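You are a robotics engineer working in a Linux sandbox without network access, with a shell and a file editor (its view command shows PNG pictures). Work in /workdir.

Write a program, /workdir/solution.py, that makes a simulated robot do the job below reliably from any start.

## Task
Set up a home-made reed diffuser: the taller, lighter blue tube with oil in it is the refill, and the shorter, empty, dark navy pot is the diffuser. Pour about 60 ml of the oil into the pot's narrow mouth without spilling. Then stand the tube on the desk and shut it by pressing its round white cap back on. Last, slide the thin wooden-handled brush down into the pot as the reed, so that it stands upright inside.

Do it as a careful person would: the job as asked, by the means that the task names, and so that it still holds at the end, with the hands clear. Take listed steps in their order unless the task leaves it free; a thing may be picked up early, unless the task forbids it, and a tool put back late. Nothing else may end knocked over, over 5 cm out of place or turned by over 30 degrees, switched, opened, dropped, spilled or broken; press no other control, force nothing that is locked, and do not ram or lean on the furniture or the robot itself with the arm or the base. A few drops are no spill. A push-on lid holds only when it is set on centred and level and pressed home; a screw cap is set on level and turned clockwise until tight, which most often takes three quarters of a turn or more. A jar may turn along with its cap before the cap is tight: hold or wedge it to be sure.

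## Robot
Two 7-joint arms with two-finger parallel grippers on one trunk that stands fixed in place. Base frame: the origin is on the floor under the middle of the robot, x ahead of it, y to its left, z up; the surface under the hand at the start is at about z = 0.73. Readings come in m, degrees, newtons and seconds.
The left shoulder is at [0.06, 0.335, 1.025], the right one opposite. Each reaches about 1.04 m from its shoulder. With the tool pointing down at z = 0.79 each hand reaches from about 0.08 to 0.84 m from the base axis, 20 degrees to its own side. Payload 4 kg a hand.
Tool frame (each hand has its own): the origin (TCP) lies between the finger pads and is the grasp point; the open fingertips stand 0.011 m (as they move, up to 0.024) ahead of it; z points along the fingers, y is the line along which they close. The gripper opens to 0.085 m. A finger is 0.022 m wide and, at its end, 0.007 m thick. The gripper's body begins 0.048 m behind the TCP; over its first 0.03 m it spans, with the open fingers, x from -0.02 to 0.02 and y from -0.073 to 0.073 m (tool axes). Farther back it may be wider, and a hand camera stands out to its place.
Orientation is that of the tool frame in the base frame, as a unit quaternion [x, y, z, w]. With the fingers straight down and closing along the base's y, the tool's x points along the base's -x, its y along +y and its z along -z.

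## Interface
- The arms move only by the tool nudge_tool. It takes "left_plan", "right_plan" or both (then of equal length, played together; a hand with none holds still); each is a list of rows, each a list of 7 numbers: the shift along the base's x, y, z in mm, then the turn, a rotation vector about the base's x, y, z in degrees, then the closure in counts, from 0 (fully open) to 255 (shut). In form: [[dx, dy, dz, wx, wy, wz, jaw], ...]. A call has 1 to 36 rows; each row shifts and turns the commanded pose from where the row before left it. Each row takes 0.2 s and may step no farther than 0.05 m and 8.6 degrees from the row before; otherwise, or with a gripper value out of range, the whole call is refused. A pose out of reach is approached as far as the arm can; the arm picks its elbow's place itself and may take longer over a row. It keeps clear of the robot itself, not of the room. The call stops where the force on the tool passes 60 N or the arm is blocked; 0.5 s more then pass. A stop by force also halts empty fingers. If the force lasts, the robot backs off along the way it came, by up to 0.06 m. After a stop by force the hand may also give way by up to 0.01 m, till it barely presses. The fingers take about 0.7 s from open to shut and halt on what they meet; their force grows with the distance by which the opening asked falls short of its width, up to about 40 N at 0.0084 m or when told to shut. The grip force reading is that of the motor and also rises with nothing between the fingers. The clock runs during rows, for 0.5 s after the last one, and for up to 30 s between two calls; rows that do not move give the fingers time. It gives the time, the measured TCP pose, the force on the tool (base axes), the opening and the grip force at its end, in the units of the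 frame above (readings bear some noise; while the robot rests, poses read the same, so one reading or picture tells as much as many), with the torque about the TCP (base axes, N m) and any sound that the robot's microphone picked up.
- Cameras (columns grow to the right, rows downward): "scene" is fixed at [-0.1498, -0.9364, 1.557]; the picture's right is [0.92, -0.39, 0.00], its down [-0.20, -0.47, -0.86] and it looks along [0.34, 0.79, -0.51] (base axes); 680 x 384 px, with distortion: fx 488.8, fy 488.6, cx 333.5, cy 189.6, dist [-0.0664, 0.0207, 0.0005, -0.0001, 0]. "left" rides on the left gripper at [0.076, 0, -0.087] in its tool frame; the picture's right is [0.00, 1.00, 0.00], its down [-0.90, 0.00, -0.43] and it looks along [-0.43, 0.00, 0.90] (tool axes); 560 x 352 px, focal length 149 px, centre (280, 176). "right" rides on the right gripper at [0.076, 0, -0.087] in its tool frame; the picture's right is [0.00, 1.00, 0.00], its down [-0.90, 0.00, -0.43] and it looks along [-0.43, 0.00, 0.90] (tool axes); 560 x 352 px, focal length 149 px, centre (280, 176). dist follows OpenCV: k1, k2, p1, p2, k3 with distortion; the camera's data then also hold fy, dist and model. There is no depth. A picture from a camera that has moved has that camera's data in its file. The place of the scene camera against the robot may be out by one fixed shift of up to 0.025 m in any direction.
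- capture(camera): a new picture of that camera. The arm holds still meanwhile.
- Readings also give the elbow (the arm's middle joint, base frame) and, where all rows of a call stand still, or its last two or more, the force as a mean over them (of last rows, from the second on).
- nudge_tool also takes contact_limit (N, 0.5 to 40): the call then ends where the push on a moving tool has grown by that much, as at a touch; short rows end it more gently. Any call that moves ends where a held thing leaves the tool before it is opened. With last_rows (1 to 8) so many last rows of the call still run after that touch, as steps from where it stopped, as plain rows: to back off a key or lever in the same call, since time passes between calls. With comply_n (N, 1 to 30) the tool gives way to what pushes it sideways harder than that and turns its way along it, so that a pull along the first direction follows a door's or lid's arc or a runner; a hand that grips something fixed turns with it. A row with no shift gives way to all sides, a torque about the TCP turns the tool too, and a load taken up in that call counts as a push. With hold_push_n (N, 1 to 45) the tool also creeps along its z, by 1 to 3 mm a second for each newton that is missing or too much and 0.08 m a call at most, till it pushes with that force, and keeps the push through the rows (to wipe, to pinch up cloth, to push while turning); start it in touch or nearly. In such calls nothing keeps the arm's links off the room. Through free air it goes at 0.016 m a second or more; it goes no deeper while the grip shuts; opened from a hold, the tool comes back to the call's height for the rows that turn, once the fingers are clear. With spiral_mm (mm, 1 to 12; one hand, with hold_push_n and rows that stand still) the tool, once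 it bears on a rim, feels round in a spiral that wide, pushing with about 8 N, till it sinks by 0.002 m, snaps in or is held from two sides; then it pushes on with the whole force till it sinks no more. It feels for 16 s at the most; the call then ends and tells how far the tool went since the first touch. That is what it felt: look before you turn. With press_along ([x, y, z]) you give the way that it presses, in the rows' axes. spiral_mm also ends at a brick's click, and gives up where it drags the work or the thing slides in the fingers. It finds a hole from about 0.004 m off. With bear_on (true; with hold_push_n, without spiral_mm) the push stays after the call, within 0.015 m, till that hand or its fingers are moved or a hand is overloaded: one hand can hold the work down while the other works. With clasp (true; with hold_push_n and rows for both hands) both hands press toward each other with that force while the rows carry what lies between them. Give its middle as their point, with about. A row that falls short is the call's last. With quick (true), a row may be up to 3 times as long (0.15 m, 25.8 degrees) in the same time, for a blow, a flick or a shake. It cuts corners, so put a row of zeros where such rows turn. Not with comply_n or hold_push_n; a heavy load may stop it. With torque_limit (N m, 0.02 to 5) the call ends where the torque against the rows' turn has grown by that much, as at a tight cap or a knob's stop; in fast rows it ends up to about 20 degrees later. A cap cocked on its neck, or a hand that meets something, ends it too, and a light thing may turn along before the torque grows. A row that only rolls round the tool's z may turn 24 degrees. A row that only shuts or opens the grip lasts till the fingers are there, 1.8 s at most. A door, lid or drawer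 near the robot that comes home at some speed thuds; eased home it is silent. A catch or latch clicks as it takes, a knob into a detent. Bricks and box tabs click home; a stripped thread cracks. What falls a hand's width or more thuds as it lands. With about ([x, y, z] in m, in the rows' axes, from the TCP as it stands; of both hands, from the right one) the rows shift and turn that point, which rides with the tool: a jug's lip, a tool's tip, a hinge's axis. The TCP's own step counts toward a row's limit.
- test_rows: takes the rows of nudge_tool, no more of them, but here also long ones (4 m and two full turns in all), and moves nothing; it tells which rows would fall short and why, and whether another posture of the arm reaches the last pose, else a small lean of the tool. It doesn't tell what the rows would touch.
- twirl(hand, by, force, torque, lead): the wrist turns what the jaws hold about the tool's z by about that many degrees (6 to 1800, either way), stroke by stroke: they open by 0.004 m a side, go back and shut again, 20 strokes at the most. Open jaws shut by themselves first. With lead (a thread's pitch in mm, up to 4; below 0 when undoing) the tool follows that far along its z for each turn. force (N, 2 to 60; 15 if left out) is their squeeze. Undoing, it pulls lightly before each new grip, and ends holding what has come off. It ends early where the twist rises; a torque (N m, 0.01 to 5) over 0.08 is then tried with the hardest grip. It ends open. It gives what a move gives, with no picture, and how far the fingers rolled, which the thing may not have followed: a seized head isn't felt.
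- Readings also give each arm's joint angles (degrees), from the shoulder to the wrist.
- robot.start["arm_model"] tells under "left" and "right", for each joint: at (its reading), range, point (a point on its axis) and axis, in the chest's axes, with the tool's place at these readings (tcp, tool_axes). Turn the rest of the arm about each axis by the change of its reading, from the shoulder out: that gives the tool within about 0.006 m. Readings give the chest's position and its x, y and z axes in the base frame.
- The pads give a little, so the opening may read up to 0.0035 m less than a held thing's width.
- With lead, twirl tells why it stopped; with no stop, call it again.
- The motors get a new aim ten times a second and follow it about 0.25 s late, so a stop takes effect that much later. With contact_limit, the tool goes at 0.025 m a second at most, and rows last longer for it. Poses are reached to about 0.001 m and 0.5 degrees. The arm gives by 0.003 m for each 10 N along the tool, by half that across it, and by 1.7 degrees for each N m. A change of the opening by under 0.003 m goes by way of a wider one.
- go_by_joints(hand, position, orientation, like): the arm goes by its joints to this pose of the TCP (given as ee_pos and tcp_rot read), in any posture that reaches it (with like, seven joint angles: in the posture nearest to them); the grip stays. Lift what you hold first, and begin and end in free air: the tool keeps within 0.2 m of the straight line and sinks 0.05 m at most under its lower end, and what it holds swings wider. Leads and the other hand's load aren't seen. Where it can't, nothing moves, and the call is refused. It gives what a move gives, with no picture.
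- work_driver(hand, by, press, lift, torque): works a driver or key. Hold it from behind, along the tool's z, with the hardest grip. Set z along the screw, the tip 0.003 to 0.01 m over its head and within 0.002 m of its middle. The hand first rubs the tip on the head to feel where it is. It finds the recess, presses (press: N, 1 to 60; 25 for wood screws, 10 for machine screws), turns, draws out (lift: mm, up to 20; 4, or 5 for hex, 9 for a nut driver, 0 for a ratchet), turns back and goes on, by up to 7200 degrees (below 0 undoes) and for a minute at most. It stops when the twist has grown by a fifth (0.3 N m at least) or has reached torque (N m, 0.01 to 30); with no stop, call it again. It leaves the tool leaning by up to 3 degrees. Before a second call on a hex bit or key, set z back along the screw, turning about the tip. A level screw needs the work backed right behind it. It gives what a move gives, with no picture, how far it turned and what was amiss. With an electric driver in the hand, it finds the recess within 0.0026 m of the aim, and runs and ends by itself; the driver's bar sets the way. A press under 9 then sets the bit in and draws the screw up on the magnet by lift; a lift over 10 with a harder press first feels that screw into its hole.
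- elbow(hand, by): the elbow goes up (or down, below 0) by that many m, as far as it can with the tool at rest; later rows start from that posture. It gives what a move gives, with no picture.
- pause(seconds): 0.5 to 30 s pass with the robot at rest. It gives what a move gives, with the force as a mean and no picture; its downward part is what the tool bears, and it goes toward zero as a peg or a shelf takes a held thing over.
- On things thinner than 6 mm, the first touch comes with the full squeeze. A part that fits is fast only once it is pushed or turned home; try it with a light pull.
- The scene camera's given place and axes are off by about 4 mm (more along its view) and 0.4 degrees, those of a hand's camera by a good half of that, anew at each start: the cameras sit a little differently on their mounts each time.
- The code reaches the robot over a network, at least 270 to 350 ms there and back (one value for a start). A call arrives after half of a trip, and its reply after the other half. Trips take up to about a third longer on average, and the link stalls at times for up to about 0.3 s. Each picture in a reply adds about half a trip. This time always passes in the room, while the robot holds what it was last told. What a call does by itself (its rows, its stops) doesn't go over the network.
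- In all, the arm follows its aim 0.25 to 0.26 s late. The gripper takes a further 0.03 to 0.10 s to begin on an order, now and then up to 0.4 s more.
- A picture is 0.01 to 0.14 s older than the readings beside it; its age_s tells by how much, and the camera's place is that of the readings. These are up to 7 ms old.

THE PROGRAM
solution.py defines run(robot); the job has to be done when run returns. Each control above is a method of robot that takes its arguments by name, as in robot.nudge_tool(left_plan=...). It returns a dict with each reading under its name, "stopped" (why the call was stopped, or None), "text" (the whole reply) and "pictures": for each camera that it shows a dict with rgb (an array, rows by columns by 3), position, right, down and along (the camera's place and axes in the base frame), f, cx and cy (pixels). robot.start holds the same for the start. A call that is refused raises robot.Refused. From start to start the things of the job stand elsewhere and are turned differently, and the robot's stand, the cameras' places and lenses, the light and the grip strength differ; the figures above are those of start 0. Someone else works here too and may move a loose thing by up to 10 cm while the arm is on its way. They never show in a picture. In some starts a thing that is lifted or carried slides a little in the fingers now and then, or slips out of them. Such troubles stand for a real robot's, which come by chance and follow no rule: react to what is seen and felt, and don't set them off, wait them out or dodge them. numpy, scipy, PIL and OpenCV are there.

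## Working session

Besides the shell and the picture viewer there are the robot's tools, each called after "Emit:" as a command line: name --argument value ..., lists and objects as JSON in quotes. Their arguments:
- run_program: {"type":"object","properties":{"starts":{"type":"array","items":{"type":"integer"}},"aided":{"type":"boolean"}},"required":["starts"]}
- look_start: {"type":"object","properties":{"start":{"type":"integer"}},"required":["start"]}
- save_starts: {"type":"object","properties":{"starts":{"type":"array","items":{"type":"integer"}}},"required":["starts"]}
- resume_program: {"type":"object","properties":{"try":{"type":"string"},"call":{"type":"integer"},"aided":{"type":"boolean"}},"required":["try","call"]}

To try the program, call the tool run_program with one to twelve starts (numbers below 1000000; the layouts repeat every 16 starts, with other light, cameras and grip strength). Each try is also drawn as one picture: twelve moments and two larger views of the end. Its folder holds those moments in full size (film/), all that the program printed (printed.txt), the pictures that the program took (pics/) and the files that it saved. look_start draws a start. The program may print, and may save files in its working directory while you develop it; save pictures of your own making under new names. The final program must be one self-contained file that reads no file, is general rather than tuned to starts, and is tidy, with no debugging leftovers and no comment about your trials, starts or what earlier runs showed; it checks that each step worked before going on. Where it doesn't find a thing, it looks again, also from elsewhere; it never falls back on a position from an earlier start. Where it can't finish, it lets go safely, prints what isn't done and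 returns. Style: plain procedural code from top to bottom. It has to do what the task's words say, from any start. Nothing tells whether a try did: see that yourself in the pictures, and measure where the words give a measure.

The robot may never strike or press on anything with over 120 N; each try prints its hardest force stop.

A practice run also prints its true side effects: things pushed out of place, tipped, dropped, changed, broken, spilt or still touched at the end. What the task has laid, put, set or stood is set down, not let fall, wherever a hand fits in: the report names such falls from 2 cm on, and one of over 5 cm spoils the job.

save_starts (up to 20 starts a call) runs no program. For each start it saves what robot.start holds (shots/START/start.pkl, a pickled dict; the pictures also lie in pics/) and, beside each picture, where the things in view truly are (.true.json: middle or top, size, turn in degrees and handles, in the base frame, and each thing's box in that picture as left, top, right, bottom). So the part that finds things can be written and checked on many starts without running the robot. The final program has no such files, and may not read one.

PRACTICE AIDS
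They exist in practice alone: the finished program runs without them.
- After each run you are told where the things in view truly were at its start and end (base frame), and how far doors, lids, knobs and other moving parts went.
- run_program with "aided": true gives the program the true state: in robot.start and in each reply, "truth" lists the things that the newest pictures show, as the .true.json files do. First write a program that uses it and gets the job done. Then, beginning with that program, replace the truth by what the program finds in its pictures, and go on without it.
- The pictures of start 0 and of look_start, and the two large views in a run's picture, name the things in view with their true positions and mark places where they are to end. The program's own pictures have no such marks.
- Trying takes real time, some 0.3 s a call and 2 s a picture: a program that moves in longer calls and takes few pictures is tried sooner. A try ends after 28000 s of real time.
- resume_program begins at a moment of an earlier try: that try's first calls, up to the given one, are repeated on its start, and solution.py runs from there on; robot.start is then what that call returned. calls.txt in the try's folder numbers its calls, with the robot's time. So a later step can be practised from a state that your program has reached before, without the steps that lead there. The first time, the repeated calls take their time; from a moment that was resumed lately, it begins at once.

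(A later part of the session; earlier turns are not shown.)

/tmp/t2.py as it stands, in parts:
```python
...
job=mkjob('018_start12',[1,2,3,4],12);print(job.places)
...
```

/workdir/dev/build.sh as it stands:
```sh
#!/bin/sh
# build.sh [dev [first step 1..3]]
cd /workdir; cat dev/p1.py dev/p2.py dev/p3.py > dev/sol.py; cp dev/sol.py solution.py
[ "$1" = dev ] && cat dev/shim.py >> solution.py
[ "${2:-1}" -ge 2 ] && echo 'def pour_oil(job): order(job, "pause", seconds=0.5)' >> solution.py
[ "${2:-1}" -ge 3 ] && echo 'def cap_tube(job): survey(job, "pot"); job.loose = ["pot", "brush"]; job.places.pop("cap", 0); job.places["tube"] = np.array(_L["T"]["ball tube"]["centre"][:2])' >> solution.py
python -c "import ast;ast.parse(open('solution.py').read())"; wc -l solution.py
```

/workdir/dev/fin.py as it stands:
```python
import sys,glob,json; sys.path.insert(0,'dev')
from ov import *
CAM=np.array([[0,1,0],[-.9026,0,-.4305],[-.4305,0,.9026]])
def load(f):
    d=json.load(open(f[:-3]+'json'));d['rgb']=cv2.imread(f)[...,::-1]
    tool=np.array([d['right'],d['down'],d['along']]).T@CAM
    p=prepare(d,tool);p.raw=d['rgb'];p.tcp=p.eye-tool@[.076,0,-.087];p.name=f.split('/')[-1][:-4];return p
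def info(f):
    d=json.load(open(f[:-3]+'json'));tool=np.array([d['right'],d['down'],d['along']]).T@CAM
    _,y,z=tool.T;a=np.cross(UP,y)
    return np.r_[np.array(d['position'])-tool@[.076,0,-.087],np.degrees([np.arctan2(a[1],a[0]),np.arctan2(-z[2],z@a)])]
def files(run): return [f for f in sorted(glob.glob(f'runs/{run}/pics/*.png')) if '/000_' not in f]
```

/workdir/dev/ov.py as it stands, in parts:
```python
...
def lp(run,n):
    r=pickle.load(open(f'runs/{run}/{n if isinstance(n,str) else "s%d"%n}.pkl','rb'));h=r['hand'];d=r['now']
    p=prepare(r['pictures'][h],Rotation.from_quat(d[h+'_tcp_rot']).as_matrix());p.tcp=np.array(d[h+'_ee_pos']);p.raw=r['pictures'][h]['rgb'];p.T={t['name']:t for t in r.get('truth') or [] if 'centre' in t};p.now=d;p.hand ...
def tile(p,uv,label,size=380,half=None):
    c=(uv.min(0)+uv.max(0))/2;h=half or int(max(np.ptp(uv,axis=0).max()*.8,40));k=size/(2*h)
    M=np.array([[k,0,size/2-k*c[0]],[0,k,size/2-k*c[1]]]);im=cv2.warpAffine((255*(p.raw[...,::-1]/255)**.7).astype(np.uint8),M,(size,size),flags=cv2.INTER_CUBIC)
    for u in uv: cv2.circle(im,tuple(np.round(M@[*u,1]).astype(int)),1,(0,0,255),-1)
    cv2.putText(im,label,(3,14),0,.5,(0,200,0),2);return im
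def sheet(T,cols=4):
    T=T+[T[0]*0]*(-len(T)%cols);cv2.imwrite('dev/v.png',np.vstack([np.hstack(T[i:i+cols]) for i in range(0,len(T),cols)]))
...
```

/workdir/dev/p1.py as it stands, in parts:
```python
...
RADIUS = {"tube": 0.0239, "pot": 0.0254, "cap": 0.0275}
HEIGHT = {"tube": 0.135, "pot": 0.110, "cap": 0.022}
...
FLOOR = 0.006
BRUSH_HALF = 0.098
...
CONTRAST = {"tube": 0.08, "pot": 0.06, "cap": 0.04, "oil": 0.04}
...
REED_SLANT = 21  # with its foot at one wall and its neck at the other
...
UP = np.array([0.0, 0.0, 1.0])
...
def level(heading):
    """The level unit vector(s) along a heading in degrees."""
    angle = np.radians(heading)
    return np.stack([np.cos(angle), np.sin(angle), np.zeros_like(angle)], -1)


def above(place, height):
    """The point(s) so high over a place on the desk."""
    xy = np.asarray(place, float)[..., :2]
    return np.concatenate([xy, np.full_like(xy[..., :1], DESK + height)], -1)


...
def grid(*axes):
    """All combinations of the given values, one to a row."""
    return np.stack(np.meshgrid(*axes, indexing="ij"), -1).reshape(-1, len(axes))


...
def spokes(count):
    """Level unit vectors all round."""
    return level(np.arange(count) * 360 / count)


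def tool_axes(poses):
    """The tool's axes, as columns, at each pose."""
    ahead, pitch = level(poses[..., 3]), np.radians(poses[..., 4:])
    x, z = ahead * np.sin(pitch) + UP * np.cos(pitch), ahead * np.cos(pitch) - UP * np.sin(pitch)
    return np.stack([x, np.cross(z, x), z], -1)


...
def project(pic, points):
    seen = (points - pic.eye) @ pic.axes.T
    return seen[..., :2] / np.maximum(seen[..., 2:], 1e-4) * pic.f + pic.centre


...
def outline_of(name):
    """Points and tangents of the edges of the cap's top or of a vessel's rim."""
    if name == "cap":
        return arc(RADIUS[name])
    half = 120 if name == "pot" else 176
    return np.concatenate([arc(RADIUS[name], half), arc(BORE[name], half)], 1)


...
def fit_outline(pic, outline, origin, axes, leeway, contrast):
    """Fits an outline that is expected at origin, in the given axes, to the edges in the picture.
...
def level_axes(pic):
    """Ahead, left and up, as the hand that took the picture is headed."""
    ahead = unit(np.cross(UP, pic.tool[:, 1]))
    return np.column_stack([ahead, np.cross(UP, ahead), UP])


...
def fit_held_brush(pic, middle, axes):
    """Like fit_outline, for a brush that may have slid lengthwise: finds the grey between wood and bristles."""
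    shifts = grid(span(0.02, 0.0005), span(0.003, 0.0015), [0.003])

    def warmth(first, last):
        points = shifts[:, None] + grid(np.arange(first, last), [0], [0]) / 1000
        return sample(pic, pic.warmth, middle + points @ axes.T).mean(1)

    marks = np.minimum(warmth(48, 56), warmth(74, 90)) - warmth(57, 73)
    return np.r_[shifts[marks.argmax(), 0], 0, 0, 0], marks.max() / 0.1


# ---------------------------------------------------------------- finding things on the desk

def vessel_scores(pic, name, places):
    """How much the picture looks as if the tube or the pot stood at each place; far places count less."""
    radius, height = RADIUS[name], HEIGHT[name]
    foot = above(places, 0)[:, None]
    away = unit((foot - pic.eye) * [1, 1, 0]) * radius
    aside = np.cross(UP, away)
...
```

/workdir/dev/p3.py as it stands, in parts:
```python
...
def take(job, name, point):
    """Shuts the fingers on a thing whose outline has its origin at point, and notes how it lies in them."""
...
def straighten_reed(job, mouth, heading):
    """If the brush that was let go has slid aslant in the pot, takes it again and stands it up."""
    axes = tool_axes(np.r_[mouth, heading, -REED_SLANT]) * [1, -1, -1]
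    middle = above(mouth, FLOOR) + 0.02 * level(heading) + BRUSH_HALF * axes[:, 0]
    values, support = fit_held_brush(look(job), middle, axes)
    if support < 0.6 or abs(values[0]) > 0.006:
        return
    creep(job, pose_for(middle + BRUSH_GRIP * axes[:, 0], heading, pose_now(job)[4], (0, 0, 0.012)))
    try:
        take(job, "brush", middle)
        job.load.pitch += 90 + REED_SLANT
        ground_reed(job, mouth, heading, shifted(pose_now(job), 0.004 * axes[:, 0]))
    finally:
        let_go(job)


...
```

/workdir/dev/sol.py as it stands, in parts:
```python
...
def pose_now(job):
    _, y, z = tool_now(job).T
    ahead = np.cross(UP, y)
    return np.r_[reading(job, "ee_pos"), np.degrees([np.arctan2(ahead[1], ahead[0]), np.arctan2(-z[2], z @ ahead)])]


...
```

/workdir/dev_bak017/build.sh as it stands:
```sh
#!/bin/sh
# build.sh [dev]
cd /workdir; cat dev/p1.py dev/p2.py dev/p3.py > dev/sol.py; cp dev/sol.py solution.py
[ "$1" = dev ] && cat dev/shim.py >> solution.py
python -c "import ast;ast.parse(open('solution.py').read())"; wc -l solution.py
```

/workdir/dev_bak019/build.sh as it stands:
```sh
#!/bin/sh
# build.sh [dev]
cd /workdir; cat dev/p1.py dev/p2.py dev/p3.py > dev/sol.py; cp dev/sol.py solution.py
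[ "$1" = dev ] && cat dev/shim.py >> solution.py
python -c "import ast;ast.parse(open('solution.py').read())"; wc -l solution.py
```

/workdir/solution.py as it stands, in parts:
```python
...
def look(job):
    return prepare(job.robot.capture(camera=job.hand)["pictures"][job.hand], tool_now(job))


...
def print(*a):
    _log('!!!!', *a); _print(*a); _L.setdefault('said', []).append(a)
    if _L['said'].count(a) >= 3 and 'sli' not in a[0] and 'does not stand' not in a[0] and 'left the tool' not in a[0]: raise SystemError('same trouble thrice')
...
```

```bash
cd /workdir; cat > dev/t47.py <<'EOF'
import sys; sys.path.insert(0,'dev')
from fin import *
T=[]
for run in ('052_start122','053_start119'):
  for n in (1,2):
    p=lp(run,n);h=pose_now(SimpleNamespace(now=p.now,hand=p.hand))[3];b=p.T['dusting brush']
    axes=tool_axes(np.r_[0,0,0,h,-b['tilt']])*[1,-1,-1]
    pts=np.array(b['centre'])+grid([.04,.056,.074,.098],[-.009,.009],[.003])@axes.T
    rim=above(p.T['brush pot']['centre'],.11)+RADIUS['pot']*spokes(24)
    T.append(tile(p,project(p,np.vstack([pts,rim])),f'{run} {n}',half=55,size=500))
sheet(T,2)
EOF
python dev/t47.py
```

```text
(no output)
```

View /workdir/dev/v.png

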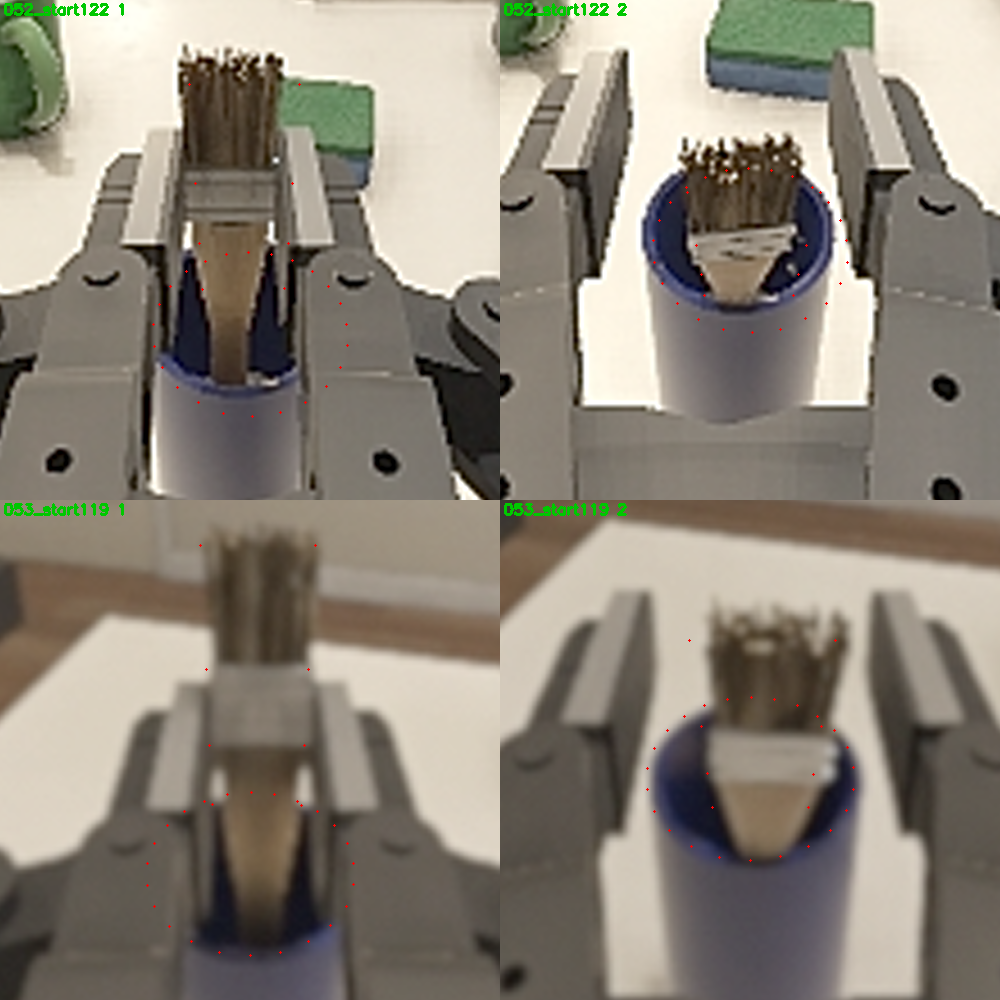

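```bash
cd /workdir; cat > dev/e37.py <<'EOF'
def sub(f,a,b):
    s=open(f).read();assert s.count(a)==1,(f,a,s.count(a));open(f,'w').write(s.replace(a,b))
sub('dev/p3.py','''    axes = tool_axes(np.r_[mouth, heading, -REED_SLANT]) * [1, -1, -1]
    middle = above(mouth, FLOOR) + 0.02 * level(heading) + BRUSH_HALF * axes[:, 0]
    values, support = fit_held_brush(look(job), middle, axes)
    if support < 0.6 or abs(values[0]) > 0.006:
        return
''','''    axes = tool_axes(np.r_[mouth, heading, -REED_SLANT]) * [1, -1, -1]
    middle = above(mouth, FLOOR) + 0.02 * level(heading) + BRUSH_HALF * axes[:, 0]
    if not shows_reed_at(look(job), above(mouth, HEIGHT["pot"]), middle, axes):
        return
''')
sub('dev/p1.py','''    return np.r_[shifts[marks.argmax(), 0], 0, 0, 0], marks.max() / 0.1
''','''    return np.r_[shifts[marks.argmax(), 0], 0, 0, 0], marks.max() / 0.1


def shows_reed_at(pic, mouth, middle, axes):
    """Whether the brush has that middle and those axes, judged against the near side of the pot's mouth."""
    back = level_axes(pic) * [-1, -1, 1]
    shift = fit_outline(pic, outline_of("pot"), mouth, back, (0.011, 0.011, 0, 0), CONTRAST["pot"])[0]
    values, support = fit_held_brush(pic, middle + back @ shift[:3], axes)
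    return support > 0.6 and abs(values[0]) < 0.007
''')
EOF
python dev/e37.py; tail -18 solution.py > /tmp/tail_straight.py; head -3 /tmp/tail_straight.py; dev/build.sh dev; cat > dev/t48.py <<'EOF'
import sys; sys.path.insert(0,'dev')
from fin import *
for run in ('052_start122','053_start119'):
  for f in sorted(glob.glob(f'runs/{run}/s[0-9].pkl')):
    p=lp(run,f.split('/')[-1][:-4]);q=pose_now(SimpleNamespace(now=p.now,hand=p.hand));h=q[3];b=p.T['dusting brush']
    if p.now[p.hand+'_grip_width']<.03 or q[2]>1: continue
    mouth=above(p.T['brush pot']['centre'],.11)
    axes=tool_axes(np.r_[0,0,0,h,-21])*[1,-1,-1];middle = above(mouth, FLOOR) + 0.02 * level(h) + BRUSH_HALF * axes[:, 0]
    back = level_axes(p) * [-1, -1, 1]
    shift,s = fit_outline(p, outline_of("pot"), mouth, back, (0.011, 0.011, 0, 0), CONTRAST["pot"])
    v,s2=fit_held_brush(p, middle + back @ shift[:3], axes)
    print(f,b['tilt'],shift*1000,round(s,2),v[0]*1000,round(s2,2))
EOF
python dev/t48.py
```

```text
_wrap('tip_out', lambda r, t, *a: _log('     OIL est %.1f' % r))
_run = run
def run(robot): _run(_Robot(robot))
1384 solution.py
runs/052_start122/s2.pkl 21 [-4.6 -3.1  0.   0. ] 0.8 -0.9999999999999836 1.14
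runs/052_start122/s3.pkl 21 [-4.6 -3.1  0.   0. ] 0.79 -0.9999999999999836 1.1
runs/052_start122/s4.pkl 21 [-4.7 -3.1  0.   0. ] 0.8 -0.9999999999999836 1.13
runs/053_start119/s2.pkl 21 [1.9 1.3 0.  0. ] 0.58 1.0000000000000182 1.37
runs/053_start119/s3.pkl 21 [1.9 1.3 0.  0. ] 0.58 0.5000000000000178 1.33
runs/053_start119/s5.pkl 3 [1.2 1.  0.  0. ] 0.59 20.000000000000036 -0.11
```

Emit:
run_program --starts '[122,119,116,70,69,84,102,92,51,45]' --aided true

```text
start 122: the program ran to its end; ended at 459 s after 175 calls; force stops 0; side effects: none; picture: runs/054_start122/film.png
truly, at the start (base frame, m): ball tube middle [0.398, -0.071, 0.797], turned 34.0 degrees; brush pot middle [0.34, 0.163, 0.785], turned 102.0 degrees; dusting brush middle [0.4, -0.222, 0.734], turned -180.0 degrees; brush pot top [0.34, 0.163, 0.736], turned 102.0 degrees; sponge middle [0.545, 0.13, 0.746]; mug middle [0.57, 0.3, 0.777], turned -140.0 degrees; ball tube cap middle [0.35, -0.15, 0.741], turned 180.0 degrees; table tennis ball middle [0.585, -0.18, 0.754], turned 179.0 degrees; table tennis ball middle [0.57, -0.115, 0.754], turned -15.0 degrees; plastic tub middle [0.817, 0.012, 0.956], turned 180.0 degrees
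truly, at the end (base frame, m): ball tube middle [0.409, 0.014, 0.797], turned 35.0 degrees; brush pot middle [0.34, 0.163, 0.785], turned 102.0 degrees; dusting brush middle [0.321, 0.164, 0.832], turned -96.0 degrees; brush pot top [0.34, 0.163, 0.736], turned 102.0 degrees; mug middle [0.57, 0.3, 0.777], turned -140.0 degrees; table tennis ball middle [0.585, -0.18, 0.754], turned 179.0 degrees; usb stick middle [0.586, -0.325, 0.734], turned -110.0 degrees; cracked ball middle [0.646, -0.197, 0.751], turned -83.0 degrees; ball tube cap middle [0.409, 0.014, 0.869], turned 180.0 degrees; sponge middle [0.545, 0.13, 0.746]; table tennis ball middle [0.57, -0.115, 0.754], turned -15.0 degrees; table tennis ball middle [0.64, -0.125, 0.754], turned 82.0 degrees; ball tray middle [0.61, -0.13, 0.746], turned 180.0 degrees; table tennis ball middle [0.598, -0.07, 0.754], turned -112.0 degrees; plastic tub middle [0.817, 0.012, 0.956], turned 180.0 degrees; table tennis ball middle [0.65, -0.065, 0.754], turned 151.0 degrees
While bringing the brush to the pot: a move was stopped in row 8 (right hand): the held thing left the tool; the commanded pose is now the measured one.
While standing the brush in the pot: the brush does not stand in the pot.

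start 119: the program ran to its end; ended at 351 s after 139 calls; force stops 0; side effects: none; picture: runs/054_start119/film.png
truly, at the start (base frame, m): ball tube middle [0.447, -0.066, 0.797], turned -112.0 degrees; brush pot middle [0.481, 0.093, 0.785], turned -67.0 degrees; dusting brush middle [0.45, -0.222, 0.734], turned -180.0 degrees; brush pot top [0.481, 0.093, 0.736], turned -67.0 degrees; sponge middle [0.595, 0.13, 0.746]; ball tube cap middle [0.4, -0.15, 0.741], turned 180.0 degrees
truly, at the end (base frame, m): ball tube middle [0.375, -0.021, 0.797], turned -112.0 degrees; brush pot middle [0.481, 0.093, 0.785], turned -67.0 degrees; dusting brush middle [0.487, 0.076, 0.832], turned -155.0 degrees; brush pot top [0.481, 0.093, 0.736], turned -67.0 degrees; mug middle [0.62, 0.3, 0.777], turned -140.0 degrees; usb stick middle [0.636, -0.325, 0.734], turned -110.0 degrees; table tennis ball middle [0.635, -0.18, 0.754], turned 179.0 degrees; cracked ball middle [0.696, -0.197, 0.751], turned -83.0 degrees; ball tube cap middle [0.375, -0.02, 0.869], turned 179.0 degrees; sponge middle [0.595, 0.13, 0.746]; table tennis ball middle [0.62, -0.115, 0.754], turned -15.0 degrees; table tennis ball middle [0.69, -0.125, 0.754], turned 82.0 degrees; ball tray middle [0.66, -0.13, 0.746], turned 180.0 degrees; table tennis ball middle [0.648, -0.07, 0.754], turned -112.0 degrees; table tennis ball middle [0.7, -0.065, 0.754], turned 151.0 degrees

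start 116: the program ran to its end; ended at 495 s after 188 calls; force stops 0; side effects: none; picture: runs/054_start116/film.png
truly, at the start (base frame, m): ball tube middle [0.454, -0.153, 0.797], turned 92.0 degrees; brush pot middle [0.322, 0.301, 0.785], turned 2.0 degrees; dusting brush middle [0.4, -0.272, 0.734], turned -180.0 degrees; brush pot top [0.322, 0.301, 0.736], turned 2.0 degrees; sponge middle [0.545, 0.08, 0.746]; mug middle [0.57, 0.25, 0.777], turned -140.0 degrees; ball tube cap middle [0.35, -0.2, 0.741], turned 180.0 degrees; plastic tub middle [0.817, -0.038, 0.956], turned 180.0 degrees; table tennis ball middle [0.598, -0.12, 0.754], turned -112.0 degrees
truly, at the end (base frame, m): ball tube middle [0.466, -0.059, 0.797], turned 97.0 degrees; brush pot middle [0.322, 0.301, 0.785], turned 2.0 degrees; dusting brush middle [0.337, 0.288, 0.834], turned -134.0 degrees; brush pot top [0.322, 0.301, 0.736], turned 2.0 degrees; mug middle [0.57, 0.25, 0.777], turned -140.0 degrees; ball tube cap middle [0.467, -0.06, 0.869], turned -179.0 degrees; table tennis ball middle [0.585, -0.23, 0.754], turned 179.0 degrees; cracked ball middle [0.646, -0.247, 0.751], turned -83.0 degrees; table tennis ball middle [0.57, -0.165, 0.754], turned -15.0 degrees; usb stick middle [0.586, -0.375, 0.734], turned -110.0 degrees; table tennis ball middle [0.64, -0.175, 0.754], turned 82.0 degrees; ball tray middle [0.61, -0.18, 0.746], turned 180.0 degrees; table tennis ball middle [0.598, -0.12, 0.754], turned -112.0 degrees; table tennis ball middle [0.65, -0.115, 0.754], turned 151.0 degrees; plastic tub middle [0.817, -0.038, 0.956], turned 180.0 degrees; sponge middle [0.545, 0.08, 0.746]
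While bringing the brush to the pot: a move was stopped in row 5 (right hand): the held thing left the tool; the commanded pose is now the measured one.
While standing the brush in the pot: the brush does not stand in the pot.

start 70: the program ran to its end; ended at 363 s after 139 calls; force stops 0; side effects: none; picture: runs/054_start70/film.png
truly, at the start (base frame, m): ball tube middle [0.376, -0.015, 0.797], turned 63.0 degrees; brush pot middle [0.279, 0.028, 0.785], turned 151.0 degrees; dusting brush middle [0.4, -0.222, 0.734], turned -180.0 degrees; brush pot top [0.279, 0.028, 0.736], turned 151.0 degrees; usb stick middle [0.586, -0.325, 0.734], turned -110.0 degrees; table tennis ball middle [0.585, -0.18, 0.754], turned 179.0 degrees; ball tube cap middle [0.35, -0.15, 0.741], turned 180.0 degrees; table tennis ball middle [0.57, -0.115, 0.754], turned -15.0 degrees; cracked ball middle [0.646, -0.197, 0.751], turned -83.0 degrees; ball tray middle [0.61, -0.13, 0.746], turned 180.0 degrees; table tennis ball middle [0.64, -0.125, 0.754], turned 82.0 degrees; table tennis ball middle [0.598, -0.07, 0.754], turned -112.0 degrees; table tennis ball middle [0.65, -0.065, 0.754], turned 151.0 degrees
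truly, at the end (base frame, m): ball tube middle [0.419, 0.019, 0.797], turned 66.0 degrees; brush pot middle [0.279, 0.028, 0.785], turned 151.0 degrees; dusting brush middle [0.288, 0.011, 0.833], turned -150.0 degrees; brush pot top [0.279, 0.028, 0.736], turned 151.0 degrees; mug middle [0.57, 0.3, 0.777], turned -140.0 degrees; table tennis ball middle [0.585, -0.18, 0.754], turned 179.0 degrees; usb stick middle [0.586, -0.325, 0.734], turned -110.0 degrees; cracked ball middle [0.646, -0.197, 0.751], turned -83.0 degrees; ball tube cap middle [0.419, 0.019, 0.868], turned 180.0 degrees; sponge middle [0.545, 0.13, 0.746]; table tennis ball middle [0.57, -0.115, 0.754], turned -15.0 degrees; table tennis ball middle [0.64, -0.125, 0.754], turned 82.0 degrees; ball tray middle [0.61, -0.13, 0.746], turned 180.0 degrees; table tennis ball middle [0.598, -0.07, 0.754], turned -112.0 degrees; plastic tub middle [0.817, 0.012, 0.956], turned 180.0 degrees; table tennis ball middle [0.65, -0.065, 0.754], turned 151.0 degrees

start 69: the program ran to its end; ended at 372 s after 141 calls; force stops 0; side effects: none; picture: runs/054_start69/film.png
truly, at the start (base frame, m): ball tube middle [0.417, -0.045, 0.797], turned -155.0 degrees; brush pot middle [0.52, 0.017, 0.785], turned 85.0 degrees; dusting brush middle [0.4, -0.222, 0.734], turned -180.0 degrees; brush pot top [0.52, 0.017, 0.736], turned 85.0 degrees; ball tube cap middle [0.35, -0.15, 0.741], turned 180.0 degrees
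truly, at the end (base frame, m): ball tube middle [0.389, 0.022, 0.797], turned -157.0 degrees; brush pot middle [0.52, 0.017, 0.785], turned 85.0 degrees; dusting brush middle [0.523, -0.002, 0.833], turned -179.0 degrees; brush pot top [0.52, 0.017, 0.736], turned 85.0 degrees; mug middle [0.57, 0.3, 0.777], turned -140.0 degrees; table tennis ball middle [0.585, -0.18, 0.754], turned 179.0 degrees; usb stick middle [0.586, -0.325, 0.734], turned -110.0 degrees; cracked ball middle [0.646, -0.197, 0.751], turned -83.0 degrees; ball tube cap middle [0.389, 0.022, 0.868], turned 180.0 degrees; sponge middle [0.545, 0.13, 0.746]; table tennis ball middle [0.57, -0.115, 0.754], turned -15.0 degrees; table tennis ball middle [0.64, -0.125, 0.754], turned 82.0 degrees; ball tray middle [0.61, -0.13, 0.746], turned 180.0 degrees; table tennis ball middle [0.598, -0.07, 0.754], turned -112.0 degrees; plastic tub middle [0.817, 0.012, 0.956], turned 180.0 degrees; table tennis ball middle [0.65, -0.065, 0.754], turned 151.0 degrees

start 84: the program ran to its end; ended at 403 s after 151 calls; force stops 0; side effects: none; picture: runs/054_start84/film.png
truly, at the start (base frame, m): ball tube middle [0.454, -0.153, 0.797], turned 92.0 degrees; brush pot middle [0.322, 0.301, 0.785], turned 2.0 degrees; dusting brush middle [0.4, -0.272, 0.734], turned -180.0 degrees; brush pot top [0.322, 0.301, 0.736], turned 2.0 degrees; sponge middle [0.545, 0.08, 0.746]; mug middle [0.57, 0.25, 0.777], turned -140.0 degrees; ball tube cap middle [0.35, -0.2, 0.741], turned 180.0 degrees; table tennis ball middle [0.57, -0.165, 0.754], turned -15.0 degrees; table tennis ball middle [0.585, -0.23, 0.754], turned 179.0 degrees; table tennis ball middle [0.598, -0.12,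 0.754], turned -112.0 degrees; plastic tub middle [0.817, -0.038, 0.956], turned 180.0 degrees; table tennis ball middle [0.64, -0.175, 0.754], turned 82.0 degrees; ball tray middle [0.61, -0.18, 0.746], turned 180.0 degrees
truly, at the end (base frame, m): ball tube middle [0.473, -0.069, 0.797], turned 97.0 degrees; brush pot middle [0.322, 0.301, 0.785], turned 2.0 degrees; dusting brush middle [0.334, 0.286, 0.834], turned -135.0 degrees; brush pot top [0.322, 0.301, 0.736], turned 2.0 degrees; ball tube cap middle [0.473, -0.069, 0.868], turned -180.0 degrees; mug middle [0.57, 0.25, 0.777], turned -140.0 degrees; table tennis ball middle [0.585, -0.23, 0.754], turned 179.0 degrees; cracked ball middle [0.646, -0.247, 0.751], turned -83.0 degrees; table tennis ball middle [0.57, -0.165, 0.754], turned -15.0 degrees; usb stick middle [0.586, -0.375, 0.734], turned -110.0 degrees; table tennis ball middle [0.64, -0.175, 0.754], turned 82.0 degrees; ball tray middle [0.61, -0.18, 0.746], turned 180.0 degrees; table tennis ball middle [0.598, -0.12, 0.754], turned -112.0 degrees; table tennis ball middle [0.65, -0.115, 0.754], turned 151.0 degrees; sponge middle [0.545, 0.08, 0.746]

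start 102: the program ran to its end; ended at 356 s after 137 calls; force stops 0; side effects: none; picture: runs/054_start102/film.png
truly, at the start (base frame, m): ball tube middle [0.376, -0.015, 0.797], turned 63.0 degrees; brush pot middle [0.279, 0.028, 0.785], turned 151.0 degrees; dusting brush middle [0.4, -0.222, 0.734], turned -180.0 degrees; brush pot top [0.279, 0.028, 0.736], turned 151.0 degrees; usb stick middle [0.586, -0.325, 0.734], turned -110.0 degrees; table tennis ball middle [0.585, -0.18, 0.754], turned 179.0 degrees; ball tube cap middle [0.35, -0.15, 0.741], turned 180.0 degrees; table tennis ball middle [0.57, -0.115, 0.754], turned -15.0 degrees; cracked ball middle [0.646, -0.197, 0.751], turned -83.0 degrees; sponge middle [0.545, 0.13, 0.746]; ball tray middle [0.61, -0.13, 0.746], turned 180.0 degrees; table tennis ball middle [0.64, -0.125, 0.754], turned 82.0 degrees; mug middle [0.57, 0.3, 0.777], turned -140.0 degrees; table tennis ball middle [0.598, -0.07, 0.754], turned -112.0 degrees; table tennis ball middle [0.65, -0.065, 0.754], turned 151.0 degrees
truly, at the end (base frame, m): ball tube middle [0.418, 0.022, 0.797], turned 64.0 degrees; brush pot middle [0.279, 0.028, 0.785], turned 151.0 degrees; dusting brush middle [0.29, 0.012, 0.833], turned -151.0 degrees; brush pot top [0.279, 0.028, 0.736], turned 151.0 degrees; mug middle [0.57, 0.3, 0.777], turned -140.0 degrees; table tennis ball middle [0.585, -0.18, 0.754], turned 179.0 degrees; usb stick middle [0.586, -0.325, 0.734], turned -110.0 degrees; cracked ball middle [0.646, -0.197, 0.751], turned -83.0 degrees; ball tube cap middle [0.418, 0.022, 0.868], turned 180.0 degrees; sponge middle [0.545, 0.13, 0.746]; table tennis ball middle [0.57, -0.115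, 0.754], turned -15.0 degrees; table tennis ball middle [0.64, -0.125, 0.754], turned 82.0 degrees; ball tray middle [0.61, -0.13, 0.746], turned 180.0 degrees; table tennis ball middle [0.598, -0.07, 0.754], turned -112.0 degrees; plastic tub middle [0.817, 0.012, 0.956], turned 180.0 degrees; table tennis ball middle [0.65, -0.065, 0.754], turned 151.0 degrees
truly, parts that move: top pedestal drawer slides from 0 (shut) to 455 (open) mm: 0 at the start, 0 to 0 on the way, 0 at the end

start 92: the program ran to its end; ended at 453 s after 170 calls; force stops 0; side effects: none; picture: runs/054_start92/film.png
truly, at the start (base frame, m): ball tube middle [0.495, -0.145, 0.797], turned -85.0 degrees; brush pot middle [0.364, -0.116, 0.785], turned -39.0 degrees; dusting brush middle [0.4, -0.272, 0.734], turned -180.0 degrees; brush pot top [0.364, -0.116, 0.736], turned -39.0 degrees; plastic tub middle [0.817, -0.038, 0.956], turned 180.0 degrees; table tennis ball middle [0.598, -0.12, 0.754], turned -112.0 degrees; sponge middle [0.545, 0.08, 0.746]; table tennis ball middle [0.65, -0.115, 0.754], turned 151.0 degrees; wooden riser middle [0.817, -0.038, 0.809], turned 180.0 degrees; table tennis ball middle [0.57, -0.165, 0.754], turned -15.0 degrees; table tennis ball middle [0.64, -0.175, 0.754], turned 82.0 degrees; ball tray middle [0.61, -0.18, 0.746], turned 180.0 degrees; table tennis ball middle [0.585, -0.23, 0.754], turned 179.0 degrees; cracked ball middle [0.646, -0.247, 0.751], turned -83.0 degrees; mug middle [0.57, 0.25, 0.777], turned -140.0 degrees; ball tube cap middle [0.35, -0.2, 0.741], turned 180.0 degrees
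truly, at the end (base frame, m): ball tube middle [0.497, -0.09, 0.797], turned -84.0 degrees; brush pot middle [0.364, -0.116, 0.785], turned -39.0 degrees; dusting brush middle [0.369, -0.097, 0.833], turned -15.0 degrees; brush pot top [0.364, -0.116, 0.736], turned -39.0 degrees; ball tube cap middle [0.497, -0.09, 0.868], turned -179.0 degrees; mug middle [0.57, 0.25, 0.777], turned -140.0 degrees; table tennis ball middle [0.585, -0.23, 0.754], turned 179.0 degrees; cracked ball middle [0.646, -0.247, 0.751], turned -83.0 degrees; table tennis ball middle [0.57, -0.165, 0.754], turned -15.0 degrees; usb stick middle [0.586, -0.375, 0.734], turned -110.0 degrees; table tennis ball middle [0.64, -0.175, 0.754], turned 82.0 degrees; ball tray middle [0.61, -0.18, 0.746], turned 180.0 degrees; table tennis ball middle [0.598, -0.12, 0.754], turned -112.0 degrees; table tennis ball middle [0.65, -0.115, 0.754], turned 151.0 degrees; plastic tub middle [0.817, -0.038, 0.956], turned 180.0 degrees; sponge middle [0.545, 0.08, 0.746]

start 51: the program ran to its end; ended at 472 s after 182 calls; force stops 0; side effects: none; picture: runs/054_start51/film.png
truly, at the start (base frame, m): ball tube middle [0.485, -0.064, 0.797], turned -47.0 degrees; brush pot middle [0.393, 0.196, 0.785], turned 116.0 degrees; dusting brush middle [0.4, -0.222, 0.734], turned -180.0 degrees; brush pot top [0.393, 0.196, 0.736], turned 116.0 degrees; ball tube cap middle [0.35, -0.15, 0.741], turned 180.0 degrees
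truly, at the end (base frame, m): ball tube middle [0.471, 0.002, 0.797], turned -51.0 degrees; brush pot middle [0.393, 0.196, 0.785], turned 116.0 degrees; dusting brush middle [0.382, 0.18, 0.834], turned 150.0 degrees; brush pot top [0.393, 0.196, 0.736], turned 116.0 degrees; mug middle [0.57, 0.3, 0.777], turned -140.0 degrees; table tennis ball middle [0.585, -0.18, 0.754], turned 179.0 degrees; usb stick middle [0.586, -0.325, 0.734], turned -110.0 degrees; cracked ball middle [0.646, -0.197, 0.751], turned -83.0 degrees; ball tube cap middle [0.471, 0.002, 0.868], turned -180.0 degrees; sponge middle [0.545, 0.13, 0.746]; table tennis ball middle [0.57, -0.115, 0.754], turned -15.0 degrees; table tennis ball middle [0.64, -0.125, 0.754], turned 82.0 degrees; ball tray middle [0.61, -0.13, 0.746], turned 180.0 degrees; table tennis ball middle [0.598, -0.07, 0.754], turned -112.0 degrees; plastic tub middle [0.817, 0.012, 0.956], turned 180.0 degrees; table tennis ball middle [0.65, -0.065, 0.754], turned 151.0 degrees
While bringing the brush to the pot: a move was stopped in row 1 (left hand): the held thing left the tool; the commanded pose is now the measured one.
While standing the brush in the pot: the brush does not stand in the pot.

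start 45: the program ran to its end; ended at 524 s after 200 calls; force stops 0; side effects: none; picture: runs/054_start45/film.png
truly, at the start (base frame, m): ball tube middle [0.394, 0.042, 0.797], turned -61.0 degrees; brush pot middle [0.41, 0.336, 0.785], turned -92.0 degrees; dusting brush middle [0.4, -0.172, 0.734], turned -180.0 degrees; brush pot top [0.41, 0.336, 0.736], turned -92.0 degrees; mug middle [0.57, 0.35, 0.777], turned -140.0 degrees; table tennis ball middle [0.57, -0.065, 0.754], turned -15.0 degrees; sponge middle [0.545, 0.18, 0.746]; ball tube cap middle [0.35, -0.1, 0.741], turned 180.0 degrees; table tennis ball middle [0.585, -0.13, 0.754], turned 179.0 degrees; table tennis ball middle [0.598, -0.02, 0.754], turned -112.0 degrees; table tennis ball middle [0.64, -0.075, 0.754], turned 82.0 degrees; ball tray middle [0.61, -0.08, 0.746], turned 180.0 degrees; plastic tub middle [0.817, 0.062, 0.956], turned 180.0 degrees; table tennis ball middle [0.65, -0.015, 0.754], turned 151.0 degrees; cracked ball middle [0.646, -0.147, 0.751], turned -83.0 degrees
truly, at the end (base frame, m): ball tube middle [0.42, 0.083, 0.797], turned -66.0 degrees; brush pot middle [0.41, 0.336, 0.785], turned -92.0 degrees; dusting brush middle [0.406, 0.317, 0.833], turned 165.0 degrees; brush pot top [0.41, 0.336, 0.736], turned -92.0 degrees; mug middle [0.57, 0.35, 0.777], turned -140.0 degrees; ball tube cap middle [0.42, 0.083, 0.868], turned -151.0 degrees; usb stick middle [0.586, -0.275, 0.734], turned -110.0 degrees; sponge middle [0.545, 0.18, 0.746]; table tennis ball middle [0.585, -0.13, 0.754], turned 179.0 degrees; cracked ball middle [0.646, -0.147, 0.751], turned -83.0 degrees; plastic tub middle [0.817, 0.062, 0.956], turned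 180.0 degrees; table tennis ball middle [0.57, -0.065, 0.754], turned -15.0 degrees; table tennis ball middle [0.64, -0.075, 0.754], turned 82.0 degrees; ball tray middle [0.61, -0.08, 0.746], turned 180.0 degrees; gamepad plug middle [0.673, -0.511, 0.742], turned 13.0 degrees; wooden riser middle [0.817, 0.062, 0.809], turned 180.0 degrees
While capping the tube: a move was stopped in row 7 (left hand): the held thing left the tool; the commanded pose is now the measured one.
While bringing the brush to the pot: a move was stopped in row 5 (left hand): the held thing left the tool; the commanded pose is now the measured one.
While standing the brush in the pot: the brush does not stand in the pot.
```

```bash
cd /workdir; cat > dev/t49.py <<'EOF'
import sys,glob,pickle; sys.path.insert(0,'dev')
from ov import *
for d in sorted(sum((glob.glob(f'runs/{r}_start*') for r in sys.argv[1:]),[])):
    S=sorted(glob.glob(d+'/s*.pkl'),key=lambda f:int(f.split('/s')[-1][:-4]));out=[]
    for f in S[-10:]:
        r=pickle.load(open(f,'rb'));T={t['name']:t for t in r['truth']};h=r['hand'];n=r['now']
        p=pose_now(SimpleNamespace(now=n,hand=h))
        if 'dusting brush' not in T: continue
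        if 'brush pot' in T: pot=np.array(T['brush pot']['centre']);pt=T['brush pot']['tilt']
        b=T['dusting brush']
        if p[4]<25 and p[2]<.92:
            a=level(p[3]);c=(np.array(b['centre'])-pot)*1000;t=np.radians(b['tilt'])
            out.append('w %.0f tilt %s side %.1f foot %.1f rim %.1f pot %d'%(n[h+'_grip_width']*1000,b['tilt'],c@np.cross(UP,a),c@a+98*np.sin(t),c@a-6*np.sin(t),pt))
    fer=[l.strip() for l in open(d+'/log.txt') if 'ferrule' in l][-1:]
    print(d[5:],' | '.join(out),fer,'->',b['tilt'])
EOF
python dev/t49.py 054
```

```text
054_start102 w 18 tilt 3 side -1.2 foot -4.8 rim -10.2 pot 0 | w 39 tilt 10 side -1.6 foot -2.3 rim -20.4 pot 0 ['ferrule 2.0 sup 0.03'] -> 10
054_start116 w 18 tilt 4 side -0.7 foot -9.4 rim -16.7 pot 0 | w 39 tilt 6 side -1.4 foot -9.6 rim -20.4 pot 0 ['ferrule -5.0 sup 0.04'] -> 6
054_start119 w 18 tilt 5 side -1.9 foot -3.4 rim -12.4 pot 0 | w 39 tilt 12 side -1.3 foot 2.4 rim -19.2 pot 0 ['ferrule 20.0 sup 0.30'] -> 12
054_start122 w 18 tilt 5 side 1.9 foot -3.5 rim -12.5 pot 0 | w 40 tilt 12 side 0.9 foot 1.4 rim -20.3 pot 0 ['ferrule 20.0 sup 1.25'] -> 12
054_start45 w 18 tilt 5 side -1.4 foot -4.5 rim -13.6 pot 0 | w 39 tilt 9 side -1.0 foot -4.1 rim -20.3 pot 0 ['ferrule -12.0 sup 0.04'] -> 9
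054_start51 w 18 tilt 4 side 1.7 foot -10.3 rim -17.5 pot 0 | w 39 tilt 5 side 1.6 foot -10.8 rim -19.9 pot 0 ['ferrule -17.5 sup 0.31'] -> 5
054_start69 w 18 tilt 5 side -3.0 foot -5.5 rim -14.5 pot 0 | w 39 tilt 8 side -3.0 foot -5.4 rim -19.8 pot 0 ['ferrule -11.0 sup 0.04'] -> 8
054_start70 w 18 tilt 3 side 1.3 foot -9.1 rim -14.6 pot 0 | w 39 tilt 7 side 0.7 foot -7.3 rim -20.0 pot 0 ['ferrule -20.0 sup 0.03'] -> 7
054_start84 w 18 tilt 5 side 2.2 foot -9.1 rim -18.2 pot 0 | w 39 tilt 6 side 2.1 foot -8.8 rim -19.7 pot 0 ['ferrule -9.0 sup 0.09'] -> 6
054_start92 w 18 tilt 4 side -0.7 foot -7.5 rim -14.7 pot 0 | w 39 tilt 7 side -0.1 foot -7.7 rim -20.4 pot 0 ['ferrule -11.5 sup 0.01'] -> 7
```

```bash
cd /workdir; for d in runs/054_start* runs/043_start* runs/041_start*; do echo -n "$d: "; grep OIL $d/log.txt | awk '{printf "%s %.1f  ", $2, $3}'; grep 'load tube' $d/log.txt | sed 's/.*slid \S* tilt \(\S*\) at.*tilt \(\S*\)/\1 \2/' | sort -n | tail -1; done; python - <<'EOF'
def sub(f,a,b):
    s=open(f).read();assert s.count(a)==1,(f,a,s.count(a));open(f,'w').write(s.replace(a,b))
sub('dev/p3.py','''    try:
        take(job, "brush", middle)
        job.load.pitch += 90 + REED_SLANT
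''','''    take(job, "brush", middle)
    job.load.pitch += 90 + REED_SLANT
    try:
''')
EOF
dev/build.sh dev; sed -n '4,$p' /tmp/tail_straight.py >> solution.py; tail -16 solution.py | head -3
```

```text
runs/054_start102: tube 152.1  pot 57.2  tube 95.7  est 57.2  72.0 72
runs/054_start116: tube 152.0  pot 63.0  tube 89.9  est 62.1  72.7 73
runs/054_start119: tube 152.0  pot 57.8  tube 93.4  est 58.6  72.0 72
runs/054_start122: tube 151.6  pot 65.1  tube 93.3  est 60.0  72.1 73
runs/054_start45: tube 151.9  pot 58.9  tube 93.9  est 58.9  71.9 72
runs/054_start51: tube 151.9  pot 54.2  tube 95.7  est 56.2  72.0 72
runs/054_start69: tube 152.0  pot 57.0  tube 93.4  est 58.6  72.3 72
runs/054_start70: tube 152.3  pot 63.8  tube 95.3  est 60.0  72.2 73
runs/054_start84: tube 152.1  pot 64.9  tube 99.4  est 60.0  72.1 73
runs/054_start92: tube 152.2  pot 61.8  tube 95.6  est 60.0  72.1 72
runs/043_start45: tube 151.9  pot 63.5  tube 93.4  est 60.0  72.0 73
runs/043_start51: tube 152.0  pot 57.0  tube 94.2  est 57.7  72.3 72
runs/043_start63: tube 151.8  pot 59.9  tube 90.0  est 60.0  72.5 73
runs/043_start69: tube 152.0  pot 53.4  tube 95.8  est 56.1  71.8 72
runs/043_start70: tube 152.2  pot 61.7  tube 95.6  est 60.0  72.3 73
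runs/043_start71: tube 151.7  pot 59.9  tube 92.3  est 59.9  72.1 72
runs/043_start76: tube 152.1  pot 58.5  tube 90.7  est 60.0  72.1 72
runs/043_start84: tube 152.1  pot 59.7  tube 96.1  est 59.7  71.8 72
runs/041_start71: tube 151.7  pot 59.1  tube 93.3  est 59.1  71.8 72
runs/041_start73: tube 151.3  pot 55.4  tube 95.1  est 56.2  72.4 72
runs/041_start74: tube 151.8  pot 60.4  tube 95.7  est 60.0  71.9 72
runs/041_start76: tube 152.0  pot 58.5  tube 95.3  est 58.5  72.2 72
runs/041_start80: tube 151.9  pot 60.3  tube 90.9  est 60.3  72.3 72
runs/041_start84: tube 152.1  pot 65.1  tube 91.9  est 60.2  72.8 73
runs/041_start85: tube 151.7  pot 56.2  tube 93.6  est 58.2  72.4 72
runs/041_start86: tube 152.2  pot 61.7  tube 93.8  est 60.0  72.2 73
runs/041_start87: tube 151.7  pot 60.0  tube 93.7  est 60.0  72.5 73
runs/041_start88: tube 152.2  pot 62.4  tube 95.9  est 60.0  71.9 72
1384 solution.py
def run(robot): _run(_Robot(robot))
def _run(robot):
    hand = min(SIDE, key=lambda h: robot.start[h + "_ee_pos"][2])
```

Emit:
resume_program --try "049_start122" --call 124 --aided true

```text
start 122: the program ran to its end; ended at 366 s after 15 calls; force stops 0; side effects: none; picture: runs/055_start122/film.png
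truly, at the start (base frame, m): ball tube middle [0.398, -0.071, 0.797], turned 34.0 degrees; brush pot middle [0.34, 0.163, 0.785], turned 102.0 degrees; dusting brush middle [0.4, -0.222, 0.734], turned -180.0 degrees; brush pot top [0.34, 0.163, 0.736], turned 102.0 degrees; sponge middle [0.545, 0.13, 0.746]; mug middle [0.57, 0.3, 0.777], turned -140.0 degrees; ball tube cap middle [0.35, -0.15, 0.741], turned 180.0 degrees; table tennis ball middle [0.585, -0.18, 0.754], turned 179.0 degrees; table tennis ball middle [0.57, -0.115, 0.754], turned -15.0 degrees; plastic tub middle [0.817, 0.012, 0.956], turned 180.0 degrees
truly, at the end (base frame, m): ball tube middle [0.408, 0.016, 0.797], turned 35.0 degrees; brush pot middle [0.34, 0.163, 0.785], turned 102.0 degrees; dusting brush middle [0.321, 0.163, 0.833], turned 91.0 degrees; brush pot top [0.34, 0.163, 0.736], turned 102.0 degrees; ball tube cap middle [0.408, 0.016, 0.868], turned -180.0 degrees
held [301.1 164.9 904.8  -0.    7. ] w 18.0 {'centre': [0.332, 0.165, 0.833], 'yaw': 90.0, 'tilt': 7} TRUE [0.34, 0.163, 0.785] tilt 0
open [301.1 164.9 904.8  -0.    7. ] w 39.699999999999996 {'centre': [0.325, 0.164, 0.828], 'yaw': 96.0, 'tilt': 21} TRUE [0.34, 0.163, 0.785] tilt 0
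again [307.9 163.  899.7   0.   25. ] w 17.6 {'centre': [0.323, 0.163, 0.834], 'yaw': 90.0, 'tilt': 6} TRUE [0.34, 0.163, 0.785] tilt 0
after [308.  163.  899.7  -0.   25. ] w 39.300000000000004 {'centre': [0.321, 0.163, 0.833], 'yaw': 91.0, 'tilt': 8} TRUE [0.34, 0.163, 0.785] tilt 0
away [ 257.7  163.2 1100.8    0.1   59.8] w 84.6 {'centre': [0.321, 0.163, 0.833], 'yaw': 91.0, 'tilt': 8} TRUE [0.34, 0.163, 0.785] tilt 0
```

```bash
cd /workdir; dev/build.sh; awk 'length>120' solution.py; cp solution.py dev/final_v6.py; grep -n "truth\|open(\|_L\b" solution.py
```

```text
1329 solution.py
```

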